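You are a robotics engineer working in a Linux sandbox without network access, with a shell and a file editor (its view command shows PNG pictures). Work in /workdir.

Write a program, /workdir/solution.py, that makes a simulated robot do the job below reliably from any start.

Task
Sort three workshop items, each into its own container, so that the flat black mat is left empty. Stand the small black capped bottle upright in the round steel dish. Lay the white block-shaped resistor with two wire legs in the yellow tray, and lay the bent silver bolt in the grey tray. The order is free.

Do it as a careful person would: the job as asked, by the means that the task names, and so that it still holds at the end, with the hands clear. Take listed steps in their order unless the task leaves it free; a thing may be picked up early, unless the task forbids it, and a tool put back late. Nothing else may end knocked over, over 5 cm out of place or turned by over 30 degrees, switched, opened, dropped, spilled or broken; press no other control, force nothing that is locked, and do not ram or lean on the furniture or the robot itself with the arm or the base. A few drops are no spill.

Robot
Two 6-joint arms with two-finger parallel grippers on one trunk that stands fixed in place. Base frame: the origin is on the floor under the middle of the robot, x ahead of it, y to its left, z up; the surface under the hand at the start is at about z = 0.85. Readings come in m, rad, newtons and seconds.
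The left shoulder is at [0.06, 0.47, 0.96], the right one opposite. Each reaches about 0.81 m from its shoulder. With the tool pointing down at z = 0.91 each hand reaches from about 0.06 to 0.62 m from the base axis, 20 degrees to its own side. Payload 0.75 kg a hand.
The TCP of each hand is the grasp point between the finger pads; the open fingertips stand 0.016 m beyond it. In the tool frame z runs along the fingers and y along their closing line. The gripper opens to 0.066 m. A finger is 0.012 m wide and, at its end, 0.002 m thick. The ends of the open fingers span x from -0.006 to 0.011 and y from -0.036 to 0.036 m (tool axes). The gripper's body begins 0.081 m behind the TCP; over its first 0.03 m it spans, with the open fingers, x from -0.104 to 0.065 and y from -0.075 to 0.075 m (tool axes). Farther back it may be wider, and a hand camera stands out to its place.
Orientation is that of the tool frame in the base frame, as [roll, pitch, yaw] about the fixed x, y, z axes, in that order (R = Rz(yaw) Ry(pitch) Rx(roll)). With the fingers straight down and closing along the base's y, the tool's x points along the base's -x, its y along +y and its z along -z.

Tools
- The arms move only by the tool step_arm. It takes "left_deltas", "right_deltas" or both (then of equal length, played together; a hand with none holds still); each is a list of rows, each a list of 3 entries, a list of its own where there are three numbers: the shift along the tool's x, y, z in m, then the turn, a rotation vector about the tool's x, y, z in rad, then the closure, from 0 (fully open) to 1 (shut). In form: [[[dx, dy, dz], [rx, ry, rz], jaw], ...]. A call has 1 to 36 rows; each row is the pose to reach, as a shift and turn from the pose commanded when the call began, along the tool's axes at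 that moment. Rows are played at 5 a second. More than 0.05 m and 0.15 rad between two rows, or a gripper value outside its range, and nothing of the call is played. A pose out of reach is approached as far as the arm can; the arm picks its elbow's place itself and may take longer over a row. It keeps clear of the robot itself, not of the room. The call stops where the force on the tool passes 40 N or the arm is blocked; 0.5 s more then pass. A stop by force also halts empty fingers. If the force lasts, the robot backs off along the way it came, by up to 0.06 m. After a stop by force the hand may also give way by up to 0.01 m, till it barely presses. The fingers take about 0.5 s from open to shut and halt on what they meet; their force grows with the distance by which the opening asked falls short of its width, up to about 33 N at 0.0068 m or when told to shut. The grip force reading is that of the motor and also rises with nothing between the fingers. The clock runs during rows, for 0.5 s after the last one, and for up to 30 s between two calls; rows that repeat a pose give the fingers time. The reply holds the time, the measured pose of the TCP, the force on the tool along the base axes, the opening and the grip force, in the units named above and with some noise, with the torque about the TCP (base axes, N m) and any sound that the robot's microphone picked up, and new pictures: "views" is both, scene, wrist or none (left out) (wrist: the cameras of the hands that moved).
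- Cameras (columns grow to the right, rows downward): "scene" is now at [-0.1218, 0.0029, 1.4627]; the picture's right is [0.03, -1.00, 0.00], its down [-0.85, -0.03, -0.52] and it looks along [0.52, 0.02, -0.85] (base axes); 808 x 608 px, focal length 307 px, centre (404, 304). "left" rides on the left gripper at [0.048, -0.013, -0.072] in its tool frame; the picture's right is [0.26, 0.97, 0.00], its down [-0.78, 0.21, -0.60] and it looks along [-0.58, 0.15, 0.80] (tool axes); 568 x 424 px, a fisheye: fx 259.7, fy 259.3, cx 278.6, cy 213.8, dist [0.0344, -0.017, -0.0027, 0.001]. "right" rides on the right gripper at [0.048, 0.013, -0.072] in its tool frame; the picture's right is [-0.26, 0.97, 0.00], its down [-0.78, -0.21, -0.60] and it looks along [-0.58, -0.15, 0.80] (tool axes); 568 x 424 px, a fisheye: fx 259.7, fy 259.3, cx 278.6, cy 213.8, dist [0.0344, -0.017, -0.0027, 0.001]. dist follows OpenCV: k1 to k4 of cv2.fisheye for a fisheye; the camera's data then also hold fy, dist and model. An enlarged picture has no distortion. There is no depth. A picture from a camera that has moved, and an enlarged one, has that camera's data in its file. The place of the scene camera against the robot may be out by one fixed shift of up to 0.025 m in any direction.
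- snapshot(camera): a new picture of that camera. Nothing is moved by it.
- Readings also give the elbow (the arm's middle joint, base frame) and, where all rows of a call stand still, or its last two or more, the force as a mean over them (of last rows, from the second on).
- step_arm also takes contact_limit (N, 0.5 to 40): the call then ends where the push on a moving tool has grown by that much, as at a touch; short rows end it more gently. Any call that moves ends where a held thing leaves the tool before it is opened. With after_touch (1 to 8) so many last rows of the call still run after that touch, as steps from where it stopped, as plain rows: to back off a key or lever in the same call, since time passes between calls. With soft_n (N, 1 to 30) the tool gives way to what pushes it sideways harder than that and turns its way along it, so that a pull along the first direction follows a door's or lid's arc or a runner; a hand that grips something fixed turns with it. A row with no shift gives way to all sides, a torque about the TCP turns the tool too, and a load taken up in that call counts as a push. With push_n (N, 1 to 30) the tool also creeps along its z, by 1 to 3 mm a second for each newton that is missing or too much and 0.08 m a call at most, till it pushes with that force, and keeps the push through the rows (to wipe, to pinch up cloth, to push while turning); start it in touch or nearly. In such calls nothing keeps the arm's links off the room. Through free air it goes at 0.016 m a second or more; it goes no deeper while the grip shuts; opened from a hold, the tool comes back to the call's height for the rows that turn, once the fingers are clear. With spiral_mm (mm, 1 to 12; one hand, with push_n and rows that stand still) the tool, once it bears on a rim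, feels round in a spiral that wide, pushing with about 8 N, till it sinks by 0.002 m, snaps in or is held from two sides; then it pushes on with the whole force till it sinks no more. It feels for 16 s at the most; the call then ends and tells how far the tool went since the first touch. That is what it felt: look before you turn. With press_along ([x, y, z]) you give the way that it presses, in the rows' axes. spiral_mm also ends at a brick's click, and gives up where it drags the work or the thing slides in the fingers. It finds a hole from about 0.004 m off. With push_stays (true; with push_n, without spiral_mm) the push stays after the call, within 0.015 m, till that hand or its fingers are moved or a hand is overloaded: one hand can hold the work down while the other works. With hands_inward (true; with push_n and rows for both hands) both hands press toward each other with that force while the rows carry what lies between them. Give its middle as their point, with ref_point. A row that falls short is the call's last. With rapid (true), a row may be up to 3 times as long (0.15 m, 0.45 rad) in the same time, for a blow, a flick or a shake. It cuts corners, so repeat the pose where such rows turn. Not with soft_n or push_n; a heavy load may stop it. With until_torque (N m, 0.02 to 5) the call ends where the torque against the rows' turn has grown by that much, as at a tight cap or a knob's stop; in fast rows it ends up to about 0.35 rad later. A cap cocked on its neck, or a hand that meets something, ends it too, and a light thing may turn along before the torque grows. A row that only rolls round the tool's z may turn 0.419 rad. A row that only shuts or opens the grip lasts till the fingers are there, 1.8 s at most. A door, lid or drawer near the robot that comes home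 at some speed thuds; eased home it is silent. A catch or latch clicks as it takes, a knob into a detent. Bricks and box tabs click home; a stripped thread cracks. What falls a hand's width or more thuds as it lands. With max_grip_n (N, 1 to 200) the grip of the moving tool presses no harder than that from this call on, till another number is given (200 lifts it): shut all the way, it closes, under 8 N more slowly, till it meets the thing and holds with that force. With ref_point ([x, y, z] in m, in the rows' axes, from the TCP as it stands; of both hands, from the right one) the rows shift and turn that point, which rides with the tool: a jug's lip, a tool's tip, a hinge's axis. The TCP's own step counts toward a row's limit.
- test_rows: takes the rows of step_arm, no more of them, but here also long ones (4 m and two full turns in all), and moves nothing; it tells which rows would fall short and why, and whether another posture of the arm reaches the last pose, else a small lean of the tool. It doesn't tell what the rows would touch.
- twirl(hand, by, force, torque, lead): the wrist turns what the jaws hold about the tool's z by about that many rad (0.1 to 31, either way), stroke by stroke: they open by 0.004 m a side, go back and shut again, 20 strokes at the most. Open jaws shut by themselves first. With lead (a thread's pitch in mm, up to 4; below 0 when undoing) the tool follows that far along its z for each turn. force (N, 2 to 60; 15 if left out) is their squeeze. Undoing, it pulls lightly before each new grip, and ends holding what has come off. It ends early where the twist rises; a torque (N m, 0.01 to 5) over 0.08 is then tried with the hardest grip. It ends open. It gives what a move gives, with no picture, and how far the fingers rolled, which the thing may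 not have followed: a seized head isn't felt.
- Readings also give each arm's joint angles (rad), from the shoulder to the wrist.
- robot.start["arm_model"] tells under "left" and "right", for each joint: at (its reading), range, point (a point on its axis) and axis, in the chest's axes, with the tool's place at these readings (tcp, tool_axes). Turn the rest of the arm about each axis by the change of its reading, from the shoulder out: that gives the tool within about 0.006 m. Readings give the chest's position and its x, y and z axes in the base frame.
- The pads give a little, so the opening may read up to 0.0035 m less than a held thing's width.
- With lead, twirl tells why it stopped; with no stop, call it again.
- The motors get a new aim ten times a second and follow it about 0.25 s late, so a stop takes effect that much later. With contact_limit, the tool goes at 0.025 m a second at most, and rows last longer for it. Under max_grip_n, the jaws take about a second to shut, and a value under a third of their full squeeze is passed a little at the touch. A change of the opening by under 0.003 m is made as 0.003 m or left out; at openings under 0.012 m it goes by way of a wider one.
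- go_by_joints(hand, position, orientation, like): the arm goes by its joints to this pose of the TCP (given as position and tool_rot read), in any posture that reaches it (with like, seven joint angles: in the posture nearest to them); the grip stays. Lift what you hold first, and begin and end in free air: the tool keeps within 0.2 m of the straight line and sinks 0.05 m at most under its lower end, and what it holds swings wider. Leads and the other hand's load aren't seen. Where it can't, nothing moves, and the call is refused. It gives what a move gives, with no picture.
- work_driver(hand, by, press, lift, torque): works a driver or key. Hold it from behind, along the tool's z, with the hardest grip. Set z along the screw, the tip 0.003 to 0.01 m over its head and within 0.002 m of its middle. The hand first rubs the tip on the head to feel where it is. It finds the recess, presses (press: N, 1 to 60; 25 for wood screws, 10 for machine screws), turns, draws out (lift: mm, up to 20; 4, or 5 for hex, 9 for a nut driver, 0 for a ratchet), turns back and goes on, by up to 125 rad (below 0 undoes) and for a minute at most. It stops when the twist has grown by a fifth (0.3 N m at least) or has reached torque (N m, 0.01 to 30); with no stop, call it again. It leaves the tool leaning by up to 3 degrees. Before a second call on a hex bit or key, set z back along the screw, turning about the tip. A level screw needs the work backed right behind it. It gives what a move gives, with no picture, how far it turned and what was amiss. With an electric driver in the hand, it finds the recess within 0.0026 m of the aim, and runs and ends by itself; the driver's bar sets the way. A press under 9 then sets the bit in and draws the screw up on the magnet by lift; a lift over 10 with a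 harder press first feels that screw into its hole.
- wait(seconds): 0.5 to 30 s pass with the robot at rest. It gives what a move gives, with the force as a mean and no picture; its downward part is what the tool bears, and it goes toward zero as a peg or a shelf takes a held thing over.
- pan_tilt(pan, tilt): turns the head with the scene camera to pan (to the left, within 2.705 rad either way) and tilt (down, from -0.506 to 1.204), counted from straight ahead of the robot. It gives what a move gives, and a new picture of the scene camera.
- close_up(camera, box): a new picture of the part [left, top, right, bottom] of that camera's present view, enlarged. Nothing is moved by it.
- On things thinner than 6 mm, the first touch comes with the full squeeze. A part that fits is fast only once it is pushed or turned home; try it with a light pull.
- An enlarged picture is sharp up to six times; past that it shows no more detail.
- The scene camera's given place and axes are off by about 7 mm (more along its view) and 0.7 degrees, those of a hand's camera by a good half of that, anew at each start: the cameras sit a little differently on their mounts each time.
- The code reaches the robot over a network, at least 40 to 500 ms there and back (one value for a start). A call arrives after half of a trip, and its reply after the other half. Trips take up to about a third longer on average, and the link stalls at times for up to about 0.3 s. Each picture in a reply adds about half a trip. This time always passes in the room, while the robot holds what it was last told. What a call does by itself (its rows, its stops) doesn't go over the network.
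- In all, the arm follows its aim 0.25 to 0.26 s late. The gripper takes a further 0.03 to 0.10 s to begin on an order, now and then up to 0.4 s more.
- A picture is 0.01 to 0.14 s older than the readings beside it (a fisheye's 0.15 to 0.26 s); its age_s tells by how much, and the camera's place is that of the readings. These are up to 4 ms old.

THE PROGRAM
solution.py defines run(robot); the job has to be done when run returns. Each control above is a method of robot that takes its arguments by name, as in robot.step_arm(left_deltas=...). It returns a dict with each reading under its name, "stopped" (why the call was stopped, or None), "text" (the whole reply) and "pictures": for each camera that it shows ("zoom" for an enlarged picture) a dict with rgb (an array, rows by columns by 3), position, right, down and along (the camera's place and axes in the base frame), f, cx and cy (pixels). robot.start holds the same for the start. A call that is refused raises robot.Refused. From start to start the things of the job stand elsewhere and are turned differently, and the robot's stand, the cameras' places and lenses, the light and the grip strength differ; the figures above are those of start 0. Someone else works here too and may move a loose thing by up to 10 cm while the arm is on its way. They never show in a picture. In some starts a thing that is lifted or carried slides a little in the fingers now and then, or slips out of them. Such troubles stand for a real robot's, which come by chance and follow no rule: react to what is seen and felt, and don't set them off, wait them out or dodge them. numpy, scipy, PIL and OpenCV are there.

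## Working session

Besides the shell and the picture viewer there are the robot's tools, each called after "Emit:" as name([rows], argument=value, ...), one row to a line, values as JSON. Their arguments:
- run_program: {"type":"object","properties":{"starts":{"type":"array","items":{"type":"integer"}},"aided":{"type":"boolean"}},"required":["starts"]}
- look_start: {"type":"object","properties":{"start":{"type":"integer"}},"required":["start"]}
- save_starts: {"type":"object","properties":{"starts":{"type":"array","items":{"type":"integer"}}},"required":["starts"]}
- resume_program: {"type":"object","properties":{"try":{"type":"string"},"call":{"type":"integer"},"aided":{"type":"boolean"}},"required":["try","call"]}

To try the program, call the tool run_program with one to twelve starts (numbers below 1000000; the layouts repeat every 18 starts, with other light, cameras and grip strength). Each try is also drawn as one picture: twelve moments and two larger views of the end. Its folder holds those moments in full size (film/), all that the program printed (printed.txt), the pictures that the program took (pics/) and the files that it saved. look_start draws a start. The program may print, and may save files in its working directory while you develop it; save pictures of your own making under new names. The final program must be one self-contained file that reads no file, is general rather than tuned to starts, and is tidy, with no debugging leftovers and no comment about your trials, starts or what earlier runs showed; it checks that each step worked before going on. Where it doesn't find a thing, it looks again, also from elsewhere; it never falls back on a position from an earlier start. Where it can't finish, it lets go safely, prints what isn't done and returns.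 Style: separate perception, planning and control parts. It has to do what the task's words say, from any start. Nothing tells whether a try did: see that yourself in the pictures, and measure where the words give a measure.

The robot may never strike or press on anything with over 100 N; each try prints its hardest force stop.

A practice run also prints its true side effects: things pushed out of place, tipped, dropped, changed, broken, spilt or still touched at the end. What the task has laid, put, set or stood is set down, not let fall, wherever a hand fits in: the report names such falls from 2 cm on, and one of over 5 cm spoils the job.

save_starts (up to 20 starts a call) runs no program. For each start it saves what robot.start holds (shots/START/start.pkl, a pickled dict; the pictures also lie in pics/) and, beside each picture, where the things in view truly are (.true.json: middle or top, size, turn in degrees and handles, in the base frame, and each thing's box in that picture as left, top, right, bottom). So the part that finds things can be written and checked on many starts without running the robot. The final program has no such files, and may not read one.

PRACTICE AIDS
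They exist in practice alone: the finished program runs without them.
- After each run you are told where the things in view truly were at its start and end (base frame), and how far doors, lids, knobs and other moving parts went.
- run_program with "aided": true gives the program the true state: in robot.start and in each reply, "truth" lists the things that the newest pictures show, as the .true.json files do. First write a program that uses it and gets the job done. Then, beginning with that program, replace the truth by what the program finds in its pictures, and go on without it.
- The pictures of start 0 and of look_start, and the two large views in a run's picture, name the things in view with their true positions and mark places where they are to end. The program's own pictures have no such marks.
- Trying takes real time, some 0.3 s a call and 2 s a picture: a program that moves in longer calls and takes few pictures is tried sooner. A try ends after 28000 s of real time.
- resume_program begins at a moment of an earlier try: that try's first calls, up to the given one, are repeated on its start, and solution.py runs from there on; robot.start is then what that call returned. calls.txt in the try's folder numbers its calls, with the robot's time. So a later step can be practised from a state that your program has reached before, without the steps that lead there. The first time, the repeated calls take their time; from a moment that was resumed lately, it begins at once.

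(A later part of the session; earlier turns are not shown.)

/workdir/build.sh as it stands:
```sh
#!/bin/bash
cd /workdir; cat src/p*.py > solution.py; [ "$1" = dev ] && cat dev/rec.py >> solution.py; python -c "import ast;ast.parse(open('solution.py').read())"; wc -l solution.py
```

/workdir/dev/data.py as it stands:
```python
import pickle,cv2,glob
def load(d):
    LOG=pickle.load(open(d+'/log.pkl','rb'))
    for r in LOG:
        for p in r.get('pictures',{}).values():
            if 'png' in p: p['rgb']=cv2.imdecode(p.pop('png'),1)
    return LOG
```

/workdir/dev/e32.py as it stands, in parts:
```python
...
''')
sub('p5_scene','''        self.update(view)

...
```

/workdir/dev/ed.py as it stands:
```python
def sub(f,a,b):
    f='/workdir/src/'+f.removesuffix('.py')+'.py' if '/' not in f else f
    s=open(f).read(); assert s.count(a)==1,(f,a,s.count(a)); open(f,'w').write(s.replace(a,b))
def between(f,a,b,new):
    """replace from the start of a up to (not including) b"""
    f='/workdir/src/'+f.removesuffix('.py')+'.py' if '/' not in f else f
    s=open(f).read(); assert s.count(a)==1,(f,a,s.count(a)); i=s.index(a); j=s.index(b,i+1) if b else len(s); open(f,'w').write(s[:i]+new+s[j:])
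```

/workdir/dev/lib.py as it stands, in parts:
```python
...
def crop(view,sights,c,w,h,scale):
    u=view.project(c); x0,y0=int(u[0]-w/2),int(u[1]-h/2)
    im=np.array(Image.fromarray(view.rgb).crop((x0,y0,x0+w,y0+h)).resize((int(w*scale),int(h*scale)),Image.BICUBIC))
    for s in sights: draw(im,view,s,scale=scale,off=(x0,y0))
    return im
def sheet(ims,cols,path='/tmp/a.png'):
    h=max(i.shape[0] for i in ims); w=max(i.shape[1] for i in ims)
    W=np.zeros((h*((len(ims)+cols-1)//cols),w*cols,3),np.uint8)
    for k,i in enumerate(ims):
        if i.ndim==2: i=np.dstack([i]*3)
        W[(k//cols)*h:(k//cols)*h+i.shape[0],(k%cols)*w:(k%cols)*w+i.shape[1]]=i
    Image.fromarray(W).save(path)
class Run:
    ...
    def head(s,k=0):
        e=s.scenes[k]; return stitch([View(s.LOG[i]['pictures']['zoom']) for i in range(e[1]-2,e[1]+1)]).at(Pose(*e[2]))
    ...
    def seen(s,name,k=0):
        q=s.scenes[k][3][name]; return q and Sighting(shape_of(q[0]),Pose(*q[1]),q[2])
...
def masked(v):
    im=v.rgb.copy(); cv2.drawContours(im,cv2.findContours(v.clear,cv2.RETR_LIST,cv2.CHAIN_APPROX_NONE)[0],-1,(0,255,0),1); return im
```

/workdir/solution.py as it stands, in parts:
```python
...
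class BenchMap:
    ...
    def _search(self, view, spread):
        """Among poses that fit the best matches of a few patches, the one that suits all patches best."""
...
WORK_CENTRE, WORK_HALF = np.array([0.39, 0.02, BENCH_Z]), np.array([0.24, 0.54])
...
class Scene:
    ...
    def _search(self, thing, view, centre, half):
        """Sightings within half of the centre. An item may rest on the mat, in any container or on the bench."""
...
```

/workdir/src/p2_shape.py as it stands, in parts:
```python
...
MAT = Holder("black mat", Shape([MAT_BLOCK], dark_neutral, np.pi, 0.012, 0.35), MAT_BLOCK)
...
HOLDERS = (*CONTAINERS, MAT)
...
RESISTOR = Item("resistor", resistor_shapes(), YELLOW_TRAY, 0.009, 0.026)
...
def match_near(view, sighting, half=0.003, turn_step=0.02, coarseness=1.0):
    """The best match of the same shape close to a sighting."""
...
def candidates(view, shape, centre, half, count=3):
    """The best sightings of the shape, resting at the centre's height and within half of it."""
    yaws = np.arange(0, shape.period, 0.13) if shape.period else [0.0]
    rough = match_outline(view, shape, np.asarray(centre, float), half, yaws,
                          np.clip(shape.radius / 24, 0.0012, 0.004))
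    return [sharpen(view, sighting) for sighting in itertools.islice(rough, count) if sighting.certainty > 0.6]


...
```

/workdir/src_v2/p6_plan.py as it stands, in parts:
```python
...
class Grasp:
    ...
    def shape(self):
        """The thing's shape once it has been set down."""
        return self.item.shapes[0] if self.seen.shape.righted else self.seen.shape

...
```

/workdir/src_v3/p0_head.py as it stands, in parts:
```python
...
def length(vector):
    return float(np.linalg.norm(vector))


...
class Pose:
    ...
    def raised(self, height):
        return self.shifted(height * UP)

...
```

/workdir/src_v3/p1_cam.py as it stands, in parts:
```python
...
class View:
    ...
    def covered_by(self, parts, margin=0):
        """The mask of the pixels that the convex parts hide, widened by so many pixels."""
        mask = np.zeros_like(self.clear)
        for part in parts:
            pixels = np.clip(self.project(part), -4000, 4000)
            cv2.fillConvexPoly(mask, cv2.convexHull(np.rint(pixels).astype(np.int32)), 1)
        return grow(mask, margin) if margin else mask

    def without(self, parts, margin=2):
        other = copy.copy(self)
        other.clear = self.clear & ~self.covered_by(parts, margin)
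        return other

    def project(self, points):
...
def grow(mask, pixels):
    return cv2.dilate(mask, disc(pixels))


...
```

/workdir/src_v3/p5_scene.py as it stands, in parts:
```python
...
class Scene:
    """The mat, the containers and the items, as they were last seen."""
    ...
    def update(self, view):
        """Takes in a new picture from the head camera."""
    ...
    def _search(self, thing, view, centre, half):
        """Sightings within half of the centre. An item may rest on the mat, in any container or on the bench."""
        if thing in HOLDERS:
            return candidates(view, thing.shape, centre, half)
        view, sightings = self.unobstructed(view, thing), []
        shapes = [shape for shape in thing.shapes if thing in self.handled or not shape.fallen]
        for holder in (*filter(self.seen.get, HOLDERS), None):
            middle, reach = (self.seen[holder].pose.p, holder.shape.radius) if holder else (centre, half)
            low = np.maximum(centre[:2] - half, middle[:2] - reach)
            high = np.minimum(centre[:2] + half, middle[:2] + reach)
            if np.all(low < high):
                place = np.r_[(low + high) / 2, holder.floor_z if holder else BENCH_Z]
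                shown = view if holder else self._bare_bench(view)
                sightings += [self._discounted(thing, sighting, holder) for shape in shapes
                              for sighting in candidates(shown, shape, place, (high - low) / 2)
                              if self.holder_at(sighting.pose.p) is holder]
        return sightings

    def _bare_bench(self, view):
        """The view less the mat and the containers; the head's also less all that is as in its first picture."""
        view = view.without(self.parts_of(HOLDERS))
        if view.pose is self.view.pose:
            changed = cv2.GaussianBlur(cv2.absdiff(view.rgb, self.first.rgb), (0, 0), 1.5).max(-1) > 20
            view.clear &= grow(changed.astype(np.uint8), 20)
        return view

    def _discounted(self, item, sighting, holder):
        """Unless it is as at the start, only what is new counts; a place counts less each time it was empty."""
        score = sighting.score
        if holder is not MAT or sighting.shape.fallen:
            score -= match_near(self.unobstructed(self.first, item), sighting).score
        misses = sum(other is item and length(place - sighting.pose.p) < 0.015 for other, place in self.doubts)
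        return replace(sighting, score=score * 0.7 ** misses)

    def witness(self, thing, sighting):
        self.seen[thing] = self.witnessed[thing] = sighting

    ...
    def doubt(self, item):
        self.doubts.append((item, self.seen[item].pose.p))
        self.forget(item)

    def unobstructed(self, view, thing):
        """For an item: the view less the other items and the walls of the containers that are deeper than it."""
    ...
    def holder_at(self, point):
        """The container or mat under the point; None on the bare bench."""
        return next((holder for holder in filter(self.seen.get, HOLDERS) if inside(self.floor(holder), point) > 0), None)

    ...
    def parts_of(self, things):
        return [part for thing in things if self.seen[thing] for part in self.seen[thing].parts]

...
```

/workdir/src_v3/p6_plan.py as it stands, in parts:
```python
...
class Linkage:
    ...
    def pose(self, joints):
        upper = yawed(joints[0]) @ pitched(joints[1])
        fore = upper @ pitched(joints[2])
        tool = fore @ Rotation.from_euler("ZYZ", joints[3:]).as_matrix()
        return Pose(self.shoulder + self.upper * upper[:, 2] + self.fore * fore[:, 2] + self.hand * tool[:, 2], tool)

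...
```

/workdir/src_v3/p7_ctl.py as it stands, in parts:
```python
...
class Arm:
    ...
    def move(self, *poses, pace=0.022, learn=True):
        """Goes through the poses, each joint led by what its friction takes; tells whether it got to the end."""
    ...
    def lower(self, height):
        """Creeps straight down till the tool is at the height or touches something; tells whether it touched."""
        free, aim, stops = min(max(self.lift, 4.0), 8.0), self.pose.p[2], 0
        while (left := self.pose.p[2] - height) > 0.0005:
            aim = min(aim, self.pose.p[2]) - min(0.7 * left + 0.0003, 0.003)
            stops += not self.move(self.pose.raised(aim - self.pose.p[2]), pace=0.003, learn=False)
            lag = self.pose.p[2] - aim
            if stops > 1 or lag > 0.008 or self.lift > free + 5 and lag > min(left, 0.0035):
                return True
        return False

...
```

```bash
cd /workdir; grep -nE 'SCENE|PLAN|TROUBLE|spot|truth power' runs/016_start97/dev.txt | cut -c1-330 | head -40; echo; grep -nE 'SCENE|PLAN|TROUBLE|spot|truth power' runs/016_start107/dev.txt | cut -c1-330 | head -30
```

```text
2:[1 3s]    truth power resistor [0.354, 0.164, 0.863] yaw -63.0 tilt 0 [0.859, 0.868]
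9:[8 11s] SCENE steel 0 0.88 [317 414 850] y0; yellow 0 0.89 [409  24 850] y79; grey 0 0.92 [288  34 850] y158; black 0 0.85 [408 163 850] y0; bottle 0 0.78 [448 193 859] y0; bolt 0 0.61 [442 132 859] y15; resistor 0 0.52 [351 176 859] y117 home [False, False, False]
10:[8 11s] PLAN bottle left cost 0.00 0.00 lean 0 roll 0 steel dish [316.9 414.  864. ] y15 op 0.062 shapes 0 0 cpu 0.7
16:[13 30s]   spot bottle 0 0.72 [-0.5  0.2  0. ]
57:[40 69s] SCENE steel 0 0.76 [317 414 850] y0; yellow 0 0.88 [409  24 850] y79; grey 0 0.92 [288  34 850] y159; black 0 0.89 [408 163 850] y0; bottle 0 0.83 [315 415 864] y0; bolt 0 0.58 [441 132 859] y15; resistor 0 0.47 [351 176 859] y117 home [True, False, False]
58:[40 69s] PLAN bolt left cost 0.00 0.00 lean 0 roll 0 grey tray [288.4  33.9 852. ] y-21 op 0.024 shapes 0 0 cpu 0.7
61:[42 77s]   spot bolt 0 0.77 [-1.3  0.6  0. ]
116:[77 123s] SCENE steel 0 0.76 [317 414 850] y0; yellow 0 0.88 [409  24 850] y79; grey 0 0.92 [289  33 850] y159; black 0 0.93 [408 163 850] y0; bottle 0 0.83 [316 415 864] y0; bolt 0 0.46 [285  30 852] y-19; resistor 0 0.47 [351 176 859] y117 home [True, True, False]
117:[77 123s] PLAN resistor left cost 0.12 1.15 lean 12 roll 0 yellow tray [412.8  26.6 852. ] y73 op 0.026 shapes 0 0 cpu 0.4
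118:[78 130s]    truth power resistor [0.409, 0.144, 0.863] yaw -58.0 tilt 0 [0.859, 0.868]
121:[79 130s]   spot resistor None
124:[80 130s] TROUBLE the resistor is no longer where it was
127:[86 139s] SCENE steel 0 0.76 [317 414 850] y0; yellow 0 0.88 [409  24 850] y79; grey 0 0.92 [289  33 850] y158; black 0 0.93 [408 163 850] y0; bottle 0 0.84 [316 415 864] y0; bolt 0 0.46 [285  30 852] y-19; resistor 0 0.44 [627  93 850] y12 home [True, True, False]
128:[86 139s] TROUBLE the resistor is out of reach
129:[89 139s] SCENE steel 0 0.76 [317 414 850] y0; yellow 0 0.88 [409  24 850] y79; grey 0 0.92 [289  33 850] y158; black 0 0.93 [408 163 850] y0; bottle 0 0.84 [316 415 864] y0; bolt 0 0.45 [285  30 852] y-18; resistor 0 0.42 [406 157 859] y122 home [True, True, False]
130:[89 139s] PLAN resistor left cost 0.12 1.15 lean 12 roll 0 yellow tray [412.8  26.6 852. ] y73 op 0.026 shapes 0 0 cpu 0.3
133:[91 151s]   spot resistor 0 0.82 [0.1 0.6 0. ]
146:[100 164s]    truth power resistor [0.414, 0.014, 0.888] yaw -107.0 tilt 1 [0.883, 0.893]
151:[103 167s]    truth power resistor [0.414, 0.014, 0.876] yaw -107.0 tilt 0 [0.872, 0.881]
154:[105 169s]    truth power resistor [0.414, 0.014, 0.867] yaw -107.0 tilt 1 [0.862, 0.872]
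157:[107 171s]    truth power resistor [0.414, 0.014, 0.865] yaw -107.0 tilt 1 [0.86, 0.87]
159:[108 173s]    truth power resistor [0.414, 0.014, 0.863] yaw -107.0 tilt 1 [0.858, 0.867]
161:[109 175s]    truth power resistor [0.415, 0.013, 0.86] yaw -107.0 tilt 1 [0.855, 0.865]
163:[110 176s]    truth power resistor [0.415, 0.013, 0.856] yaw -107.0 tilt 1 [0.852, 0.861]
172:[119 189s] SCENE steel 0 0.76 [317 414 850] y0; yellow 0 0.88 [409  24 850] y79; grey 0 0.92 [289  33 850] y158; black 0 0.95 [408 164 850] y0; bottle 0 0.84 [316 415 864] y0; bolt 0 0.46 [285  30 852] y-19; resistor 0 0.94 [413  27 852] y72 home [True, True, True]

2:[1 5s]    truth power resistor [0.325, -0.025, 0.863] yaw -90.0 tilt 0 [0.859, 0.868]
8:[8 11s] SCENE steel 0 0.90 [310 217 850] y0; yellow 0 0.84 [ 414 -308  850] y13; grey 0 0.90 [ 253 -329  850] y168; black 0 0.84 [374 -46 850] y-0; bottle 0 0.74 [414 -16 859] y0; bolt 0 0.72 [366 -80 859] y3; resistor 0 0.72 [338 -22 859] y91 home [False, False, False]
9:[8 11s] PLAN bottle left cost 0.54 0.27 lean 18 roll 0 steel dish [309.5 216.8 864. ] y15 op 0.062 shapes 0 0 cpu 0.9
16:[13 32s]   spot bottle 0 0.75 [0.1 0.2 0. ]
71:[49 88s] SCENE steel 0 0.80 [309 217 850] y0; yellow 0 0.84 [ 414 -308  850] y13; grey 0 0.90 [ 253 -329  850] y168; black 0 0.91 [373 -46 850] y-0; bottle 0 0.79 [301 228 864] y0; bolt 0 0.72 [366 -80 859] y3; resistor 0 0.70 [338 -22 859] y90 home [True, False, False]
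72:[49 88s] PLAN bolt right cost 0.04 0.03 lean 0 roll 0 grey tray [ 252.6 -328.9  852. ] y168 op 0.024 shapes 0 0 cpu 0.8
78:[54 126s]   spot bolt 0 0.76 [-0.1  0.5  0. ]
93:[64 140s]    truth power resistor [0.328, -0.021, 0.863] yaw -90.0 tilt 0 [0.859, 0.868]
125:[86 176s] SCENE steel 0 0.80 [309 217 850] y0; yellow 0 0.84 [ 414 -308  850] y13; grey 0 0.88 [ 253 -329  850] y168; black 0 0.93 [377 -42 850] y0; bottle 0 0.83 [300 228 864] y0; bolt 0 0.59 [ 251 -325  852] y165; resistor 0 0.75 [342 -18 859] y91 home [True, True, False]
126:[86 176s] PLAN resistor right cost 0.03 0.71 lean 6 roll 0 yellow tray [ 408.  -308.9  852. ] y13 op 0.026 shapes 0 0 cpu 0.3
127:[87 184s]    truth power resistor [0.364, -0.059, 0.863] yaw -90.0 tilt 0 [0.859, 0.868]
130:[88 184s]   spot resistor 0 0.68 [ 35.8 -37.6   0. ]
131:[88 184s] TROUBLE the resistor lies otherwise than it seemed
134:[94 194s] SCENE steel 0 0.80 [309 217 850] y0; yellow 0 0.84 [ 414 -308  850] y13; grey 0 0.89 [ 253 -329  850] y168; black 0 0.93 [377 -42 850] y0; bottle 0 0.83 [300 228 864] y0; bolt 0 0.59 [ 251 -325  852] y165; resistor 0 0.70 [377 -56 859] y90 home [True, True, False]
135:[94 194s] PLAN resistor right cost 0.03 0.71 lean 6 roll 0 yellow tray [ 408.  -308.9  852. ] y13 op 0.026 shapes 0 0 cpu 0.3
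138:[96 203s]   spot resistor 0 0.83 [ 0.  -0.4  0. ]
154:[107 216s]    truth power resistor [0.362, -0.059, 0.863] yaw -90.0 tilt 0 [0.859, 0.868]
156:[108 221s]    truth power resistor [0.395, -0.316, 0.891] yaw -168.0 tilt 1 [0.886, 0.896]
161:[111 223s]    truth power resistor [0.388, -0.313, 0.889] yaw -168.0 tilt 1 [0.884, 0.894]
164:[113 226s]    truth power resistor [0.39, -0.312, 0.88] yaw -168.0 tilt 0 [0.876, 0.885]
167:[115 228s]    truth power resistor [0.391, -0.313, 0.868] yaw -168.0 tilt 0 [0.864, 0.873]
170:[117 230s]    truth power resistor [0.391, -0.314, 0.866] yaw -168.0 tilt 0 [0.861, 0.87]
172:[118 232s]    truth power resistor [0.39, -0.314, 0.862] yaw -168.0 tilt 1 [0.857, 0.866]
174:[119 233s]    truth power resistor [0.39, -0.314, 0.859] yaw -168.0 tilt 1 [0.854, 0.864]
177:[120 235s]    truth power resistor [0.39, -0.314, 0.856] yaw -168.0 tilt 0 [0.852, 0.861]
184:[128 245s] SCENE steel 0 0.80 [309 217 850] y0; yellow 0 0.82 [ 414 -308  850] y13; grey 0 0.88 [ 253 -329  850] y168; black 0 0.94 [377 -42 850] y0; bottle 0 0.83 [300 228 864] y0; bolt 0 0.59 [ 251 -325  852] y166; resistor 0 0.85 [ 409 -310  852] y22 home [True, True, True]
```

```bash
cd /workdir; sed -n 30,70p runs/016_start107/dev.txt | cut -c1-170; echo; sed -n 78,100p runs/016_start107/dev.txt | cut -c1-170
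```

```text
[23 47s]    truth flux bottle [0.398, -0.021, 0.887] yaw -90.0 tilt 0 [0.859, 0.914]
[23 47s]  grip l 0.0 -> 34.7 32.0 tip [411.9 -17.  876.4]
[24 52s]    truth flux bottle [0.297, 0.21, 0.959] yaw -75.0 tilt 0 [0.932, 0.987]
[24 52s]  move l tip [309.5 216.8 948. ] err [ 1.2 -1.8  0.3] 0.2deg F [  8. -12.   0.] op 34.7 
[25 52s]  look l tip [307.  212.7 947.7] shift [-3.6 -2.2 -0.6] 0.3deg bias [11.3  3.3 -2.6] [-0.6  1.2  5.3]
[25 52s]   stays steel dish 0.95
[26 52s]  look l tip [306.9 212.8 947.6] shift [-0.1  0.1 -0.1] 0.0deg bias [11.2  3.4 -2.7] [-0.6  1.2  5.4]
[27 54s]    truth flux bottle [0.299, 0.213, 0.962] yaw -75.0 tilt 0 [0.934, 0.989]
[27 54s]  move l tip [309.5 216.8 947.6] err [-0.7 -1.4  2.2] 0.5deg F [  1.  -1. -10.] op 34.7 
[28 54s]  look l tip [309.3 215.3 949.8] shift [ 0.4 -0.   0. ] 0.2deg bias [11.6  3.4 -2.6] [-0.6  1.4  5.3]
[29 58s]    truth flux bottle [0.299, 0.215, 0.926] yaw -74.0 tilt 0 [0.898, 0.954]
[29 58s]  move l tip [309.5 216.8 917. ] err [ 0.1  0.9 -2.5] 0.7deg F [ 0. -3.  7.] op 34.7 
[30 58s]  look l tip [309.4 217.4 915. ] shift [ 0.  -0.3  0.5] 0.1deg bias [11.7  3.  -2.2] [-0.5  1.3  5.3]
[31 60s]    truth flux bottle [0.299, 0.218, 0.923] yaw -74.0 tilt 0 [0.895, 0.951]
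[31 60s]  move l tip [309.4 217.4 912. ] err [-0.6  2.  -0.7] 0.3deg F [ 1. -0.  7.] op 34.7 
[32 62s]    truth flux bottle [0.298, 0.218, 0.919] yaw -74.0 tilt 0 [0.891, 0.947]
[32 62s]  move l tip [308.9 219.5 908.3] err [-1.1  0.7 -0.2] 0.1deg F [ 2. -2.  7.] op 34.7 
[33 64s]    truth flux bottle [0.297, 0.219, 0.916] yaw -74.0 tilt 0 [0.888, 0.943]
[33 64s]  move l tip [307.8 220.1 905.1] err [-0.7  0.8 -0.7] 0.2deg F [ 2. -0.  6.] op 34.7 
[34 66s]    truth flux bottle [0.296, 0.22, 0.913] yaw -74.0 tilt 0 [0.885, 0.941]
[34 66s]  move l tip [307.1 221.  901.4] err [-1.1  0.8  0. ] 0.1deg F [ 1. -3.  6.] op 34.7 
[35 67s]    truth flux bottle [0.295, 0.221, 0.91] yaw -74.0 tilt 0 [0.882, 0.938]
[35 67s]  move l tip [306.  221.8 898.4] err [-0.5  1.   0.1] 0.2deg F [ 1. -1.  6.] op 34.7 
[36 69s]    truth flux bottle [0.294, 0.222, 0.906] yaw -74.0 tilt 1 [0.879, 0.934]
[36 69s]  move l tip [305.5 222.8 895.4] err [-1.3  1.3 -0.3] 0.1deg F [ 2. -2.  7.] op 34.7 
[37 71s]    truth flux bottle [0.293, 0.223, 0.903] yaw -74.0 tilt 0 [0.875, 0.931]
[37 71s]  move l tip [304.2 224.1 892.1] err [-1.2  0.8 -0.3] 0.1deg F [ 0. -1.  7.] op 34.7 
[38 73s]    truth flux bottle [0.293, 0.224, 0.901] yaw -74.0 tilt 0 [0.873, 0.929]
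[38 73s]  move l tip [303.  224.9 888.8] err [-0.3  1.1  0.6] 0.1deg F [-0. -3.  7.] op 34.7 
[39 75s]    truth flux bottle [0.292, 0.225, 0.897] yaw -74.0 tilt 0 [0.869, 0.925]
[39 75s]  move l tip [302.7 226.  885.8] err [-1.1  1.2  0. ] 0.0deg F [ 1. -0.  7.] op 34.7 
[40 76s]    truth flux bottle [0.291, 0.226, 0.895] yaw -74.0 tilt 0 [0.867, 0.923]
[40 76s]  move l tip [301.6 227.2 884.2] err [-0.6  0.6 -1.1] 0.1deg F [ 2. -1.  6.] op 34.7 
[40 76s]  lower  left -0.8
[41 78s]    truth flux bottle [0.29, 0.227, 0.892] yaw -74.0 tilt 0 [0.864, 0.919]
[41 78s]  grip l 0.049 -> 48.8 0.2 tip [300.2 227.7 882.9]
[42 81s]  move l tip [300.2 227.7 943.4] err [-0.2  1.7  1.1] 0.8deg F [ 0. -1. -9.] op 48.8 
[43 81s]  look l tip [300.1 229.6 944.2] shift [-0.1  0.1 -0.2] 0.2deg bias [11.5  3.2 -2.4] [-0.6  1.2  5.4]
[43 81s]   follow  0.58 shift [-8.3 11.3] -15.0deg
[44 83s]  move l tip [300.1 229.6 963.6] err [-0.4  0.6  0.1] 0.2deg F [ 0. -1. -9.] op 48.8 
[45 87s]  move l tip [ 266.3  520.  1084. ] err [-0.7 -0.5  1.6] 0.6deg F [ -7.  -3. -10.] op 48.8 

[54 126s]   spot bolt 0 0.76 [-0.1  0.5  0. ]
[55 126s]  look r tip [373.5 -71.8 886.2] shift [0.1 0.4 0.3] 0.1deg bias [10.8 12.4  1.2] [ 3.2 -1.  -1.9]
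[55 126s]   follow  0.77 shift [0.2 0.4] 0.9deg
[56 130s]  move r tip [382.5 -76.3 886.1] err [-2.4  2.5  0.7] 0.4deg F [-14. -16.  -3.] op 24.2 
[57 130s]  look r tip [379.9 -74.1 886.3] shift [-0.2 -0.3 -0.6] 0.1deg bias [10.6 12.1  0.6] [ 3.2 -1.  -1.8]
[57 130s]   follow  0.79 shift [-0.   0.1] -0.3deg
[58 133s]  move r tip [382.5 -76.3 872.6] err [-0.4  1.5  1.3] 0.4deg F [2. 2. 6.] op 24.2 
[59 133s]  look r tip [382.4 -74.6 874.1] shift [0.4 0.2 0.2] 0.1deg bias [11.  12.3  0.8] [ 3.2 -0.9 -1.7]
[59 133s]   follow  0.82 shift [-0.4  0.2] 0.6deg
[60 135s]  move r tip [382. -76. 864.] err [-0.1 -0.2 -0.4] 0.3deg F [3. 4. 7.] op 24.2 
[61 135s]  look r tip [381.7 -76.1 863.5] shift [-0.2 -0.  -0.1] 0.1deg bias [10.8 12.2  0.7] [ 3.2 -0.9 -1.8]
[61 135s]   follow  0.73 shift [ 0.  -0.3] 0.4deg
[62 137s]  move r tip [381.7 -76.1 860.5] err [-0.1 -0.4  0.6] 0.0deg F [2. 4. 6.] op 24.2 
[63 138s]  move r tip [381.6 -76.5 859.1] err [-0.2 -0.2  0.1] 0.0deg F [5. 6. 8.] op 24.2 
[63 138s]  lower  left -0.3
[64 140s]    truth power resistor [0.328, -0.021, 0.863] yaw -90.0 tilt 0 [0.859, 0.868]
[64 140s]    truth bent bolt [0.349, -0.087, 0.863] yaw -89.0 tilt 0 [0.857, 0.868]
[64 140s]  grip r 0.0 -> 6.2 31.7 tip [381.9 -76.9 859.3]
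[65 146s]    truth bent bolt [0.264, -0.299, 0.891] yaw 47.0 tilt 1 [0.885, 0.897]
[66 148s]    truth bent bolt [0.242, -0.331, 0.891] yaw 75.0 tilt 1 [0.885, 0.897]
[66 148s]  move r tip [ 236.3 -327.4  887.6] err [ 1.5 -0.2 -0.1] 0.4deg F [ 9.  9. -2.] op 6.2 
[67 148s]  look r tip [ 240.2 -329.9  887.6] shift [ 2.3 -2.2  0.1] 0.8deg bias [13.1 10.2  0.7] [ 2.6 -1.3 -2. ]
[67 148s]   stays grey tray 0.81
```

```bash
cd /workdir; cat dev/lib.py; cat dev/ed.py; ls dev | head -100
```

```text
import glob,sys,types
_src=''.join(open(f).read() for f in sorted(glob.glob('/workdir/src/p*.py')))
import os; open('/tmp/sol_mod.%d'%os.getpid(),'w').write(_src); os.replace('/tmp/sol_mod.%d'%os.getpid(),'/tmp/sol_mod.py')
sys.path.insert(0,'/tmp'); sys.dont_write_bytecode=True
from sol_mod import *
from data import load
import pickle,time
from PIL import Image
np.set_printoptions(suppress=True,precision=2,linewidth=200)
def truth(LOG):
    T={}
    for r in LOG[:12]:
        for t in r.get('truth',[]):
            if 'centre' in t or t['name'] not in T: T[t['name']]=t
    return T
def tpos(t): return np.array(t.get('centre',t.get('top')))
def draw(img,view,s,col=(0,255,0),scale=1,off=(0,0)):
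    for part in s.shape.parts:
        px=(view.project(s.pose.apply(part))+0.5-off)*scale-0.5
        cv2.polylines(img,[cv2.convexHull(np.rint(px*16).astype(np.int32))],True,col,1,cv2.LINE_AA,shift=4)
def crop(view,sights,c,w,h,scale):
    u=view.project(c); x0,y0=int(u[0]-w/2),int(u[1]-h/2)
    im=np.array(Image.fromarray(view.rgb).crop((x0,y0,x0+w,y0+h)).resize((int(w*scale),int(h*scale)),Image.BICUBIC))
    for s in sights: draw(im,view,s,scale=scale,off=(x0,y0))
    return im
def sheet(ims,cols,path='/tmp/a.png'):
    h=max(i.shape[0] for i in ims); w=max(i.shape[1] for i in ims)
    W=np.zeros((h*((len(ims)+cols-1)//cols),w*cols,3),np.uint8)
    for k,i in enumerate(ims):
        if i.ndim==2: i=np.dstack([i]*3)
        W[(k//cols)*h:(k//cols)*h+i.shape[0],(k%cols)*w:(k%cols)*w+i.shape[1]]=i
    Image.fromarray(W).save(path)
class Run:
    def __init__(s,d):
        s.d=d if '/' in d else sorted(glob.glob('/workdir/runs/*_start'+d))[-1]
        s.LOG=load(s.d); s.EV=pickle.load(open(s.d+'/ev.pkl','rb'))
        s.looks={e[1]:e for e in s.EV if e[0]=='look'}; s.scenes=[e for e in s.EV if e[0]=='scene']
    def head(s,k=0):
        e=s.scenes[k]; return stitch([View(s.LOG[i]['pictures']['zoom']) for i in range(e[1]-2,e[1]+1)]).at(Pose(*e[2]))
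    def raw(s,i): return View(next(iter(s.LOG[i]['pictures'].values())))
    def view(s,i):
        _,_,h,cam,tool,op=s.looks[i]; cam,tool=Pose(*cam),Pose(*tool)
        return without_gripper(s.raw(i).at(tool.inverse()@cam),op).at(cam)
    def tool(s,i): return Pose(*s.looks[i][4])
    def seen(s,name,k=0):
        q=s.scenes[k][3][name]; return q and Sighting(shape_of(q[0]),Pose(*q[1]),q[2])
def finger_masks(op): return [np.vstack([f,f[-4:]+[0.03,0,0]]) for f in finger_parts(op)]
def shape_of(k):
    t=next(t for t in (MAT,*CONTAINERS,*ITEMS) if t.name==k[0]); return t.shapes[k[1]] if hasattr(t,'shapes') else t.shape
def label(im,t):
    im=np.ascontiguousarray(im); cv2.putText(im,str(t),(4,16),cv2.FONT_HERSHEY_SIMPLEX,0.55,(0,255,255),2); return im
def masked(v):
    im=v.rgb.copy(); cv2.drawContours(im,cv2.findContours(v.clear,cv2.RETR_LIST,cv2.CHAIN_APPROX_NONE)[0],-1,(0,255,0),1); return im
def sub(f,a,b):
    f='/workdir/src/'+f.removesuffix('.py')+'.py' if '/' not in f else f
    s=open(f).read(); assert s.count(a)==1,(f,a,s.count(a)); open(f,'w').write(s.replace(a,b))
def between(f,a,b,new):
    """replace from the start of a up to (not including) b"""
    f='/workdir/src/'+f.removesuffix('.py')+'.py' if '/' not in f else f
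    s=open(f).read(); assert s.count(a)==1,(f,a,s.count(a)); i=s.index(a); j=s.index(b,i+1) if b else len(s); open(f,'w').write(s[:i]+new+s[j:])
an1.py
c1.py
cam.py
data.py
e1.py
e2.py
e20.py
e21.py
e22.py
e23.py
e24.py
e25.py
e26.py
e27.py
e28.py
e29.py
e3.py
e30.py
e31.py
e32.py
e33.py
e4.py
ed.py
exp1.py
exp2.py
fallen.pkl
fing.py
gather.py
kin.py
lib.py
mk_fallen.py
rec.py
s.py
s2.py
sab.py
t1.py
t10.py
t11.py
t12.py
t13.py
t14.py
t15.py
t16.py
t2.py
t20.py
t21.py
t22.py
t23.py
t24.py
t25.py
t26.py
t3.py
t30.py
t31.py
t32.py
t33.py
t34.py
t35.py
t36.py
t37.py
t38.py
t4.py
t40.py
t41.py
t42.py
t43.py
t44.py
t45.py
t46.py
t47.py
t48.py
t49.py
t5.py
t50.py
t51.py
t52.py
t53.py
t54.py
t55.py
t56.py
t57.py
t58.py
t59.py
t6.py
t60.py
t7.py
t8.py
t9.py
v1.py
v2.py
```

```bash
cd /workdir/dev; cat > t61.py <<'E'
from lib import *
r=Run('97')
print([e[1] for e in r.scenes])
v0=r.head(0); v=r.head(3); s=r.seen('resistor',3); print(s.pose.p,s.score)
sc=Scene(v0)
ims=[crop(x,[s],s.pose.p,260,200,2) for x in (v0,v)]
print(match_near(sc.unobstructed(sc.first,RESISTOR),s).score, match_near(v0,s).score, match_near(v,s).score)
sc.update(r.head(1)); sc.update(r.head(2)); sc.doubt(RESISTOR); sc.view=v
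b=sc._bare_bench(sc.unobstructed(v,RESISTOR))
import copy
m=copy.copy(b); m.rgb=masked(b)
ims.append(crop(m,[s],s.pose.p,260,200,2))
print(match_near(b,s).score)
ims.append(cv2.resize(m.rgb,None,fx=520/m.rgb.shape[1],fy=520/m.rgb.shape[1],interpolation=cv2.INTER_AREA))
sheet(ims,2)
E
python t61.py
```

```text
[8, 40, 77, 86, 89, 119]
[0.63 0.09 0.85] 0.4440980479121208
0.029395408928394318 0.029395408928394318 0.004416234791278839
0.4674071967601776
```

View /tmp/a.png

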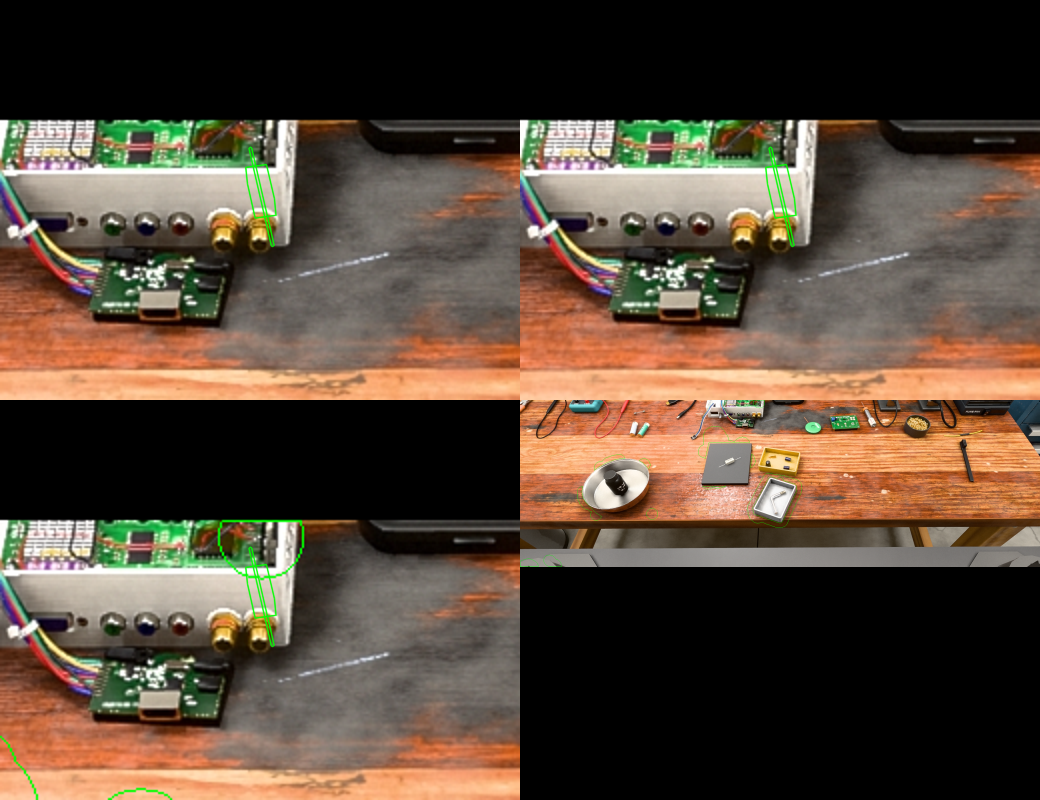

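```bash
cd /workdir/dev; cat > e40.py <<'E'
from ed import *
sub('p1_cam','''    def without(self, parts, margin=2):
        other = copy.copy(self)
        other.clear = self.clear & ~self.covered_by(parts, margin)
        return other
''','''    def limited_to(self, mask):
        other = copy.copy(self)
        other.clear = self.clear & mask
        return other

    def without(self, parts, margin=2):
        return self.limited_to(~self.covered_by(parts, margin))
''')
between('p5_scene','''                shown = view if holder else self._bare_bench(view)''','''    def witness(''','''                shown = view if holder else self._bare_bench(view)
                sightings += [self._discounted(thing, sighting, shown) for shape in shapes
                              for sighting in candidates(shown, shape, place, (high - low) / 2)
                              if self.holder_at(sighting.pose.p) is holder]
        return sightings

    def _bare_bench(self, view):
        """The view less the mat and the containers; the head's also less all that is as in its first picture."""
        view = view.without(self.parts_of(HOLDERS))
        if view.fisheye is not None:
            return view
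        changed = cv2.GaussianBlur(cv2.absdiff(view.rgb, self.first.rgb), (0, 0), 1.5).max(-1) > 20
        return view.limited_to(grow(changed.astype(np.uint8), 20))

    def _discounted(self, item, sighting, view):
        """Unless it is as at the start, only what is new counts; a place counts less each time it was empty."""
        score = sighting.score
        if self.holder_at(sighting.pose.p) is not MAT or sighting.shape.fallen:
            first = self.unobstructed(self.first, item) if view.fisheye is not None else self.first.limited_to(view.clear)
            score -= match_near(first, sighting).score
        misses = sum(other is item and length(place - sighting.pose.p) < 0.015 for other, place in self.doubts)
        return replace(sighting, score=score * 0.7 ** misses)

''')
sub('p7_ctl','''        free, aim, stops = min(max(self.lift, 4.0), 8.0), self.pose.p[2], 0
''','''        start, free, aim, stops = self.pose, np.clip(self.lift, 4.0, 8.0), self.pose.p[2], 0
''')
sub('p7_ctl','''self.move(self.pose.raised(aim - self.pose.p[2]), pace=0.003, learn=False)''','''self.move(start.raised(aim - start.p[2]), pace=0.003, learn=False)''')
E
python e40.py; cat t48.py | head -50; cat t57.py | head -40; cat sab.py
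```

```text
# replay the perception of normal runs with the present code
from lib import *
import sys
from multiprocessing import Pool
NAMES={BOTTLE:'flux bottle',BOLT:'bent bolt',RESISTOR:'power resistor'}
def true_at(R,i,name):
    for r in R.LOG[i::-1]:
        for t in r.get('truth',[]):
            if t['name']==name and 'centre' in t: return t
def one(d):
    R=Run(d); out=[]; S=None; plan=None
    for e in R.EV:
        if e[0]=='scene':
            k=R.scenes.index(e) if False else [q[1] for q in R.scenes].index(e[1]); v=R.head(k)
            if S is None: S=Scene(v); off=(S.seen[RESISTOR].pose.p-tpos(truth(R.LOG)['power resistor']))*[1,1,0]
            else: S.update(v)
            for t in (*HOLDERS,*ITEMS):
                o=e[3][t.name]; s=S.seen[t]
                out.append(('head',k,t.name,o and (o[0][1],o[2]),s and (t.shapes.index(s.shape) if t in ITEMS else 0,s.score),o and s and length(o[1][0]-s.pose.p)*1e3,t in ITEMS and S.is_home(t)))
        elif e[0]=='plan': plan=e; item=next(t for t in ITEMS if t.name==e[2][0]); first=True
        elif e[0]=='follow' and e[1] in R.looks and plan and e[2][0]==item.name:
            sh=shape_of(e[2]); s0=Sighting(sh,Pose(*e[3]),0); placed=length(s0.pose.p-plan[5][0])<1e-6
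            if placed: S.forget(item)
            v=S.unobstructed(R.view(e[1]),item); s=sharpen(v,s0)
            if first and not placed:
                first=False; q=S.spot(item,R.view(e[1]),s0.pose.p,0.045)
                out.append(('spot',e[1],item.name,q and q.certainty,s.certainty))
            t=true_at(R,e[1],NAMES[item])
            out.append(('placed' if placed else 'aim',e[1],item.name,e[5],s.score,(s.pose.p-e[4][0])[:2]*1e3,(e[4][0]-off-t['centre'])[:2]*1e3,(s.pose.p-off-t['centre'])[:2]*1e3))
            if placed and s.certainty>=1 and s.pose.distance(s0.pose)<0.012: S.witness(item,s)
    return d.split('start')[-1],out
if __name__=='__main__':
    cv2.setNumThreads(1)
    ds=[d for p in sys.argv[1:] for d in sorted(glob.glob('/workdir/runs/'+p+'*'))]
    pickle.dump(Pool(2).map(one,ds,1),open('/tmp/reg.pkl','wb'))
import pickle,numpy as np
np.set_printoptions(suppress=True,precision=2,linewidth=200)
R=pickle.load(open('/tmp/reg.pkl','rb')); A={}
for st,out in R:
    last=max(o[1] for o in out if o[0]=='head')
    for o in out:
        if o[0]=='head':
            _,k,name,old,new,d,home=o
            if (old is None)!=(new is None) or old and (old[0]!=new[0] or d>2.5): print(st,'head',k,name,old,new,d)
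            if name=='bottle' and new: A.setdefault('head bottle '+('first' if k==0 else 'later'),[]).append((new[1],d or 0))
            if k==last and name in('bottle','bolt','resistor') and not home: print(st,'NOT HOME',name)
        elif o[0]=='spot':
            if o[3] and o[3]>1.1*o[4]: print(st,o)
        else:
            kind,i,name,so,sn,dd,eo,en=o
            A.setdefault(kind+' '+name,[]).append((so,sn,np.linalg.norm(dd),np.linalg.norm(eo),np.linalg.norm(en)))
            if name=='bottle' and sn<0.52 or name!='bottle' and (np.linalg.norm(dd)>1 or sn<so-0.05): print(st,kind,i,name,'%.2f %.2f'%(so,sn),dd,eo,en)
for k,v in sorted(A.items()): print(k,len(v)); print(np.percentile(np.array(v),[0,10,50,90,100],axis=0).T)

# ---- development: staged mishaps ----
DONE = set()
@hook(Transfer, '_travel')
def _(old, s, goal, points, margin):
    a = s.arm
    if a.asked_opening == 0 and s.item.name in DROP and s.item not in DONE:
        DONE.add(s.item)
        rng = np.random.default_rng(int(LOG[0]['pictures']['scene']['rgb'][::7, ::7].sum()) + len(DONE))
        route = s.planner.route(a.hand, a.pose, goal, points, margin); n = max(2, int(len(route) * rng.uniform(0.05, 1.05)))
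        a.move(*route[:n]); note('STAGED DROP', s.item.name, n, len(route))
        a.set_opening(s.item.width + 0.006); a.move(a.pose.raised(0.02)); a.set_opening(0.0)
    old(s, goal, points, margin)
```

```bash
cd /workdir/dev; cat > e41.py <<'E'
from ed import *
between('p5_scene','''    def _bare_bench(''','''    def witness(''','''    def _is_from_head(self, view):
        return view.pose is self.view.pose

    def _bare_bench(self, view):
        """The view less the mat and the containers; the head's also less all that is as in its first picture."""
        view = view.without(self.parts_of(HOLDERS))
        if not self._is_from_head(view):
            return view
        changed = cv2.GaussianBlur(cv2.absdiff(view.rgb, self.first.rgb), (0, 0), 1.5).max(-1) > 20
        return view.limited_to(grow(changed.astype(np.uint8), 20))

    def _discounted(self, item, sighting, view):
        """Unless it is as at the start, only what is new counts; a place counts less each time it was empty."""
        score = sighting.score
        if self.holder_at(sighting.pose.p) is not MAT or sighting.shape.fallen:
            before = self.first.limited_to(view.clear) if self._is_from_head(view) else self.first
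            score -= match_near(self.unobstructed(before, item), sighting).score
        misses = sum(other is item and length(place - sighting.pose.p) < 0.015 for other, place in self.doubts)
        return replace(sighting, score=score * 0.7 ** misses)

''')
E
python e41.py; cat > t62.py <<'E'
from lib import *
r=Run('97')
sc=Scene(r.head(0))
sc.update(r.head(1)); sc.update(r.head(2)); sc.doubt(RESISTOR); sc.view=r.head(3)
for s in sc._search(RESISTOR,sc.view,WORK_CENTRE,WORK_HALF): print(s.pose.p,'%.2f'%s.score)
E
python t62.py; cd ..; ./build.sh dev; (echo "DROP = ('bolt','resistor')"; cat dev/sab.py) >> solution.py
```

```text
[0.24 0.02 0.85] 0.39
[0.41 0.16 0.86] 0.42
[0.63 0.09 0.85] 0.01
[0.32 0.18 0.85] 0.01
1750 solution.py
```

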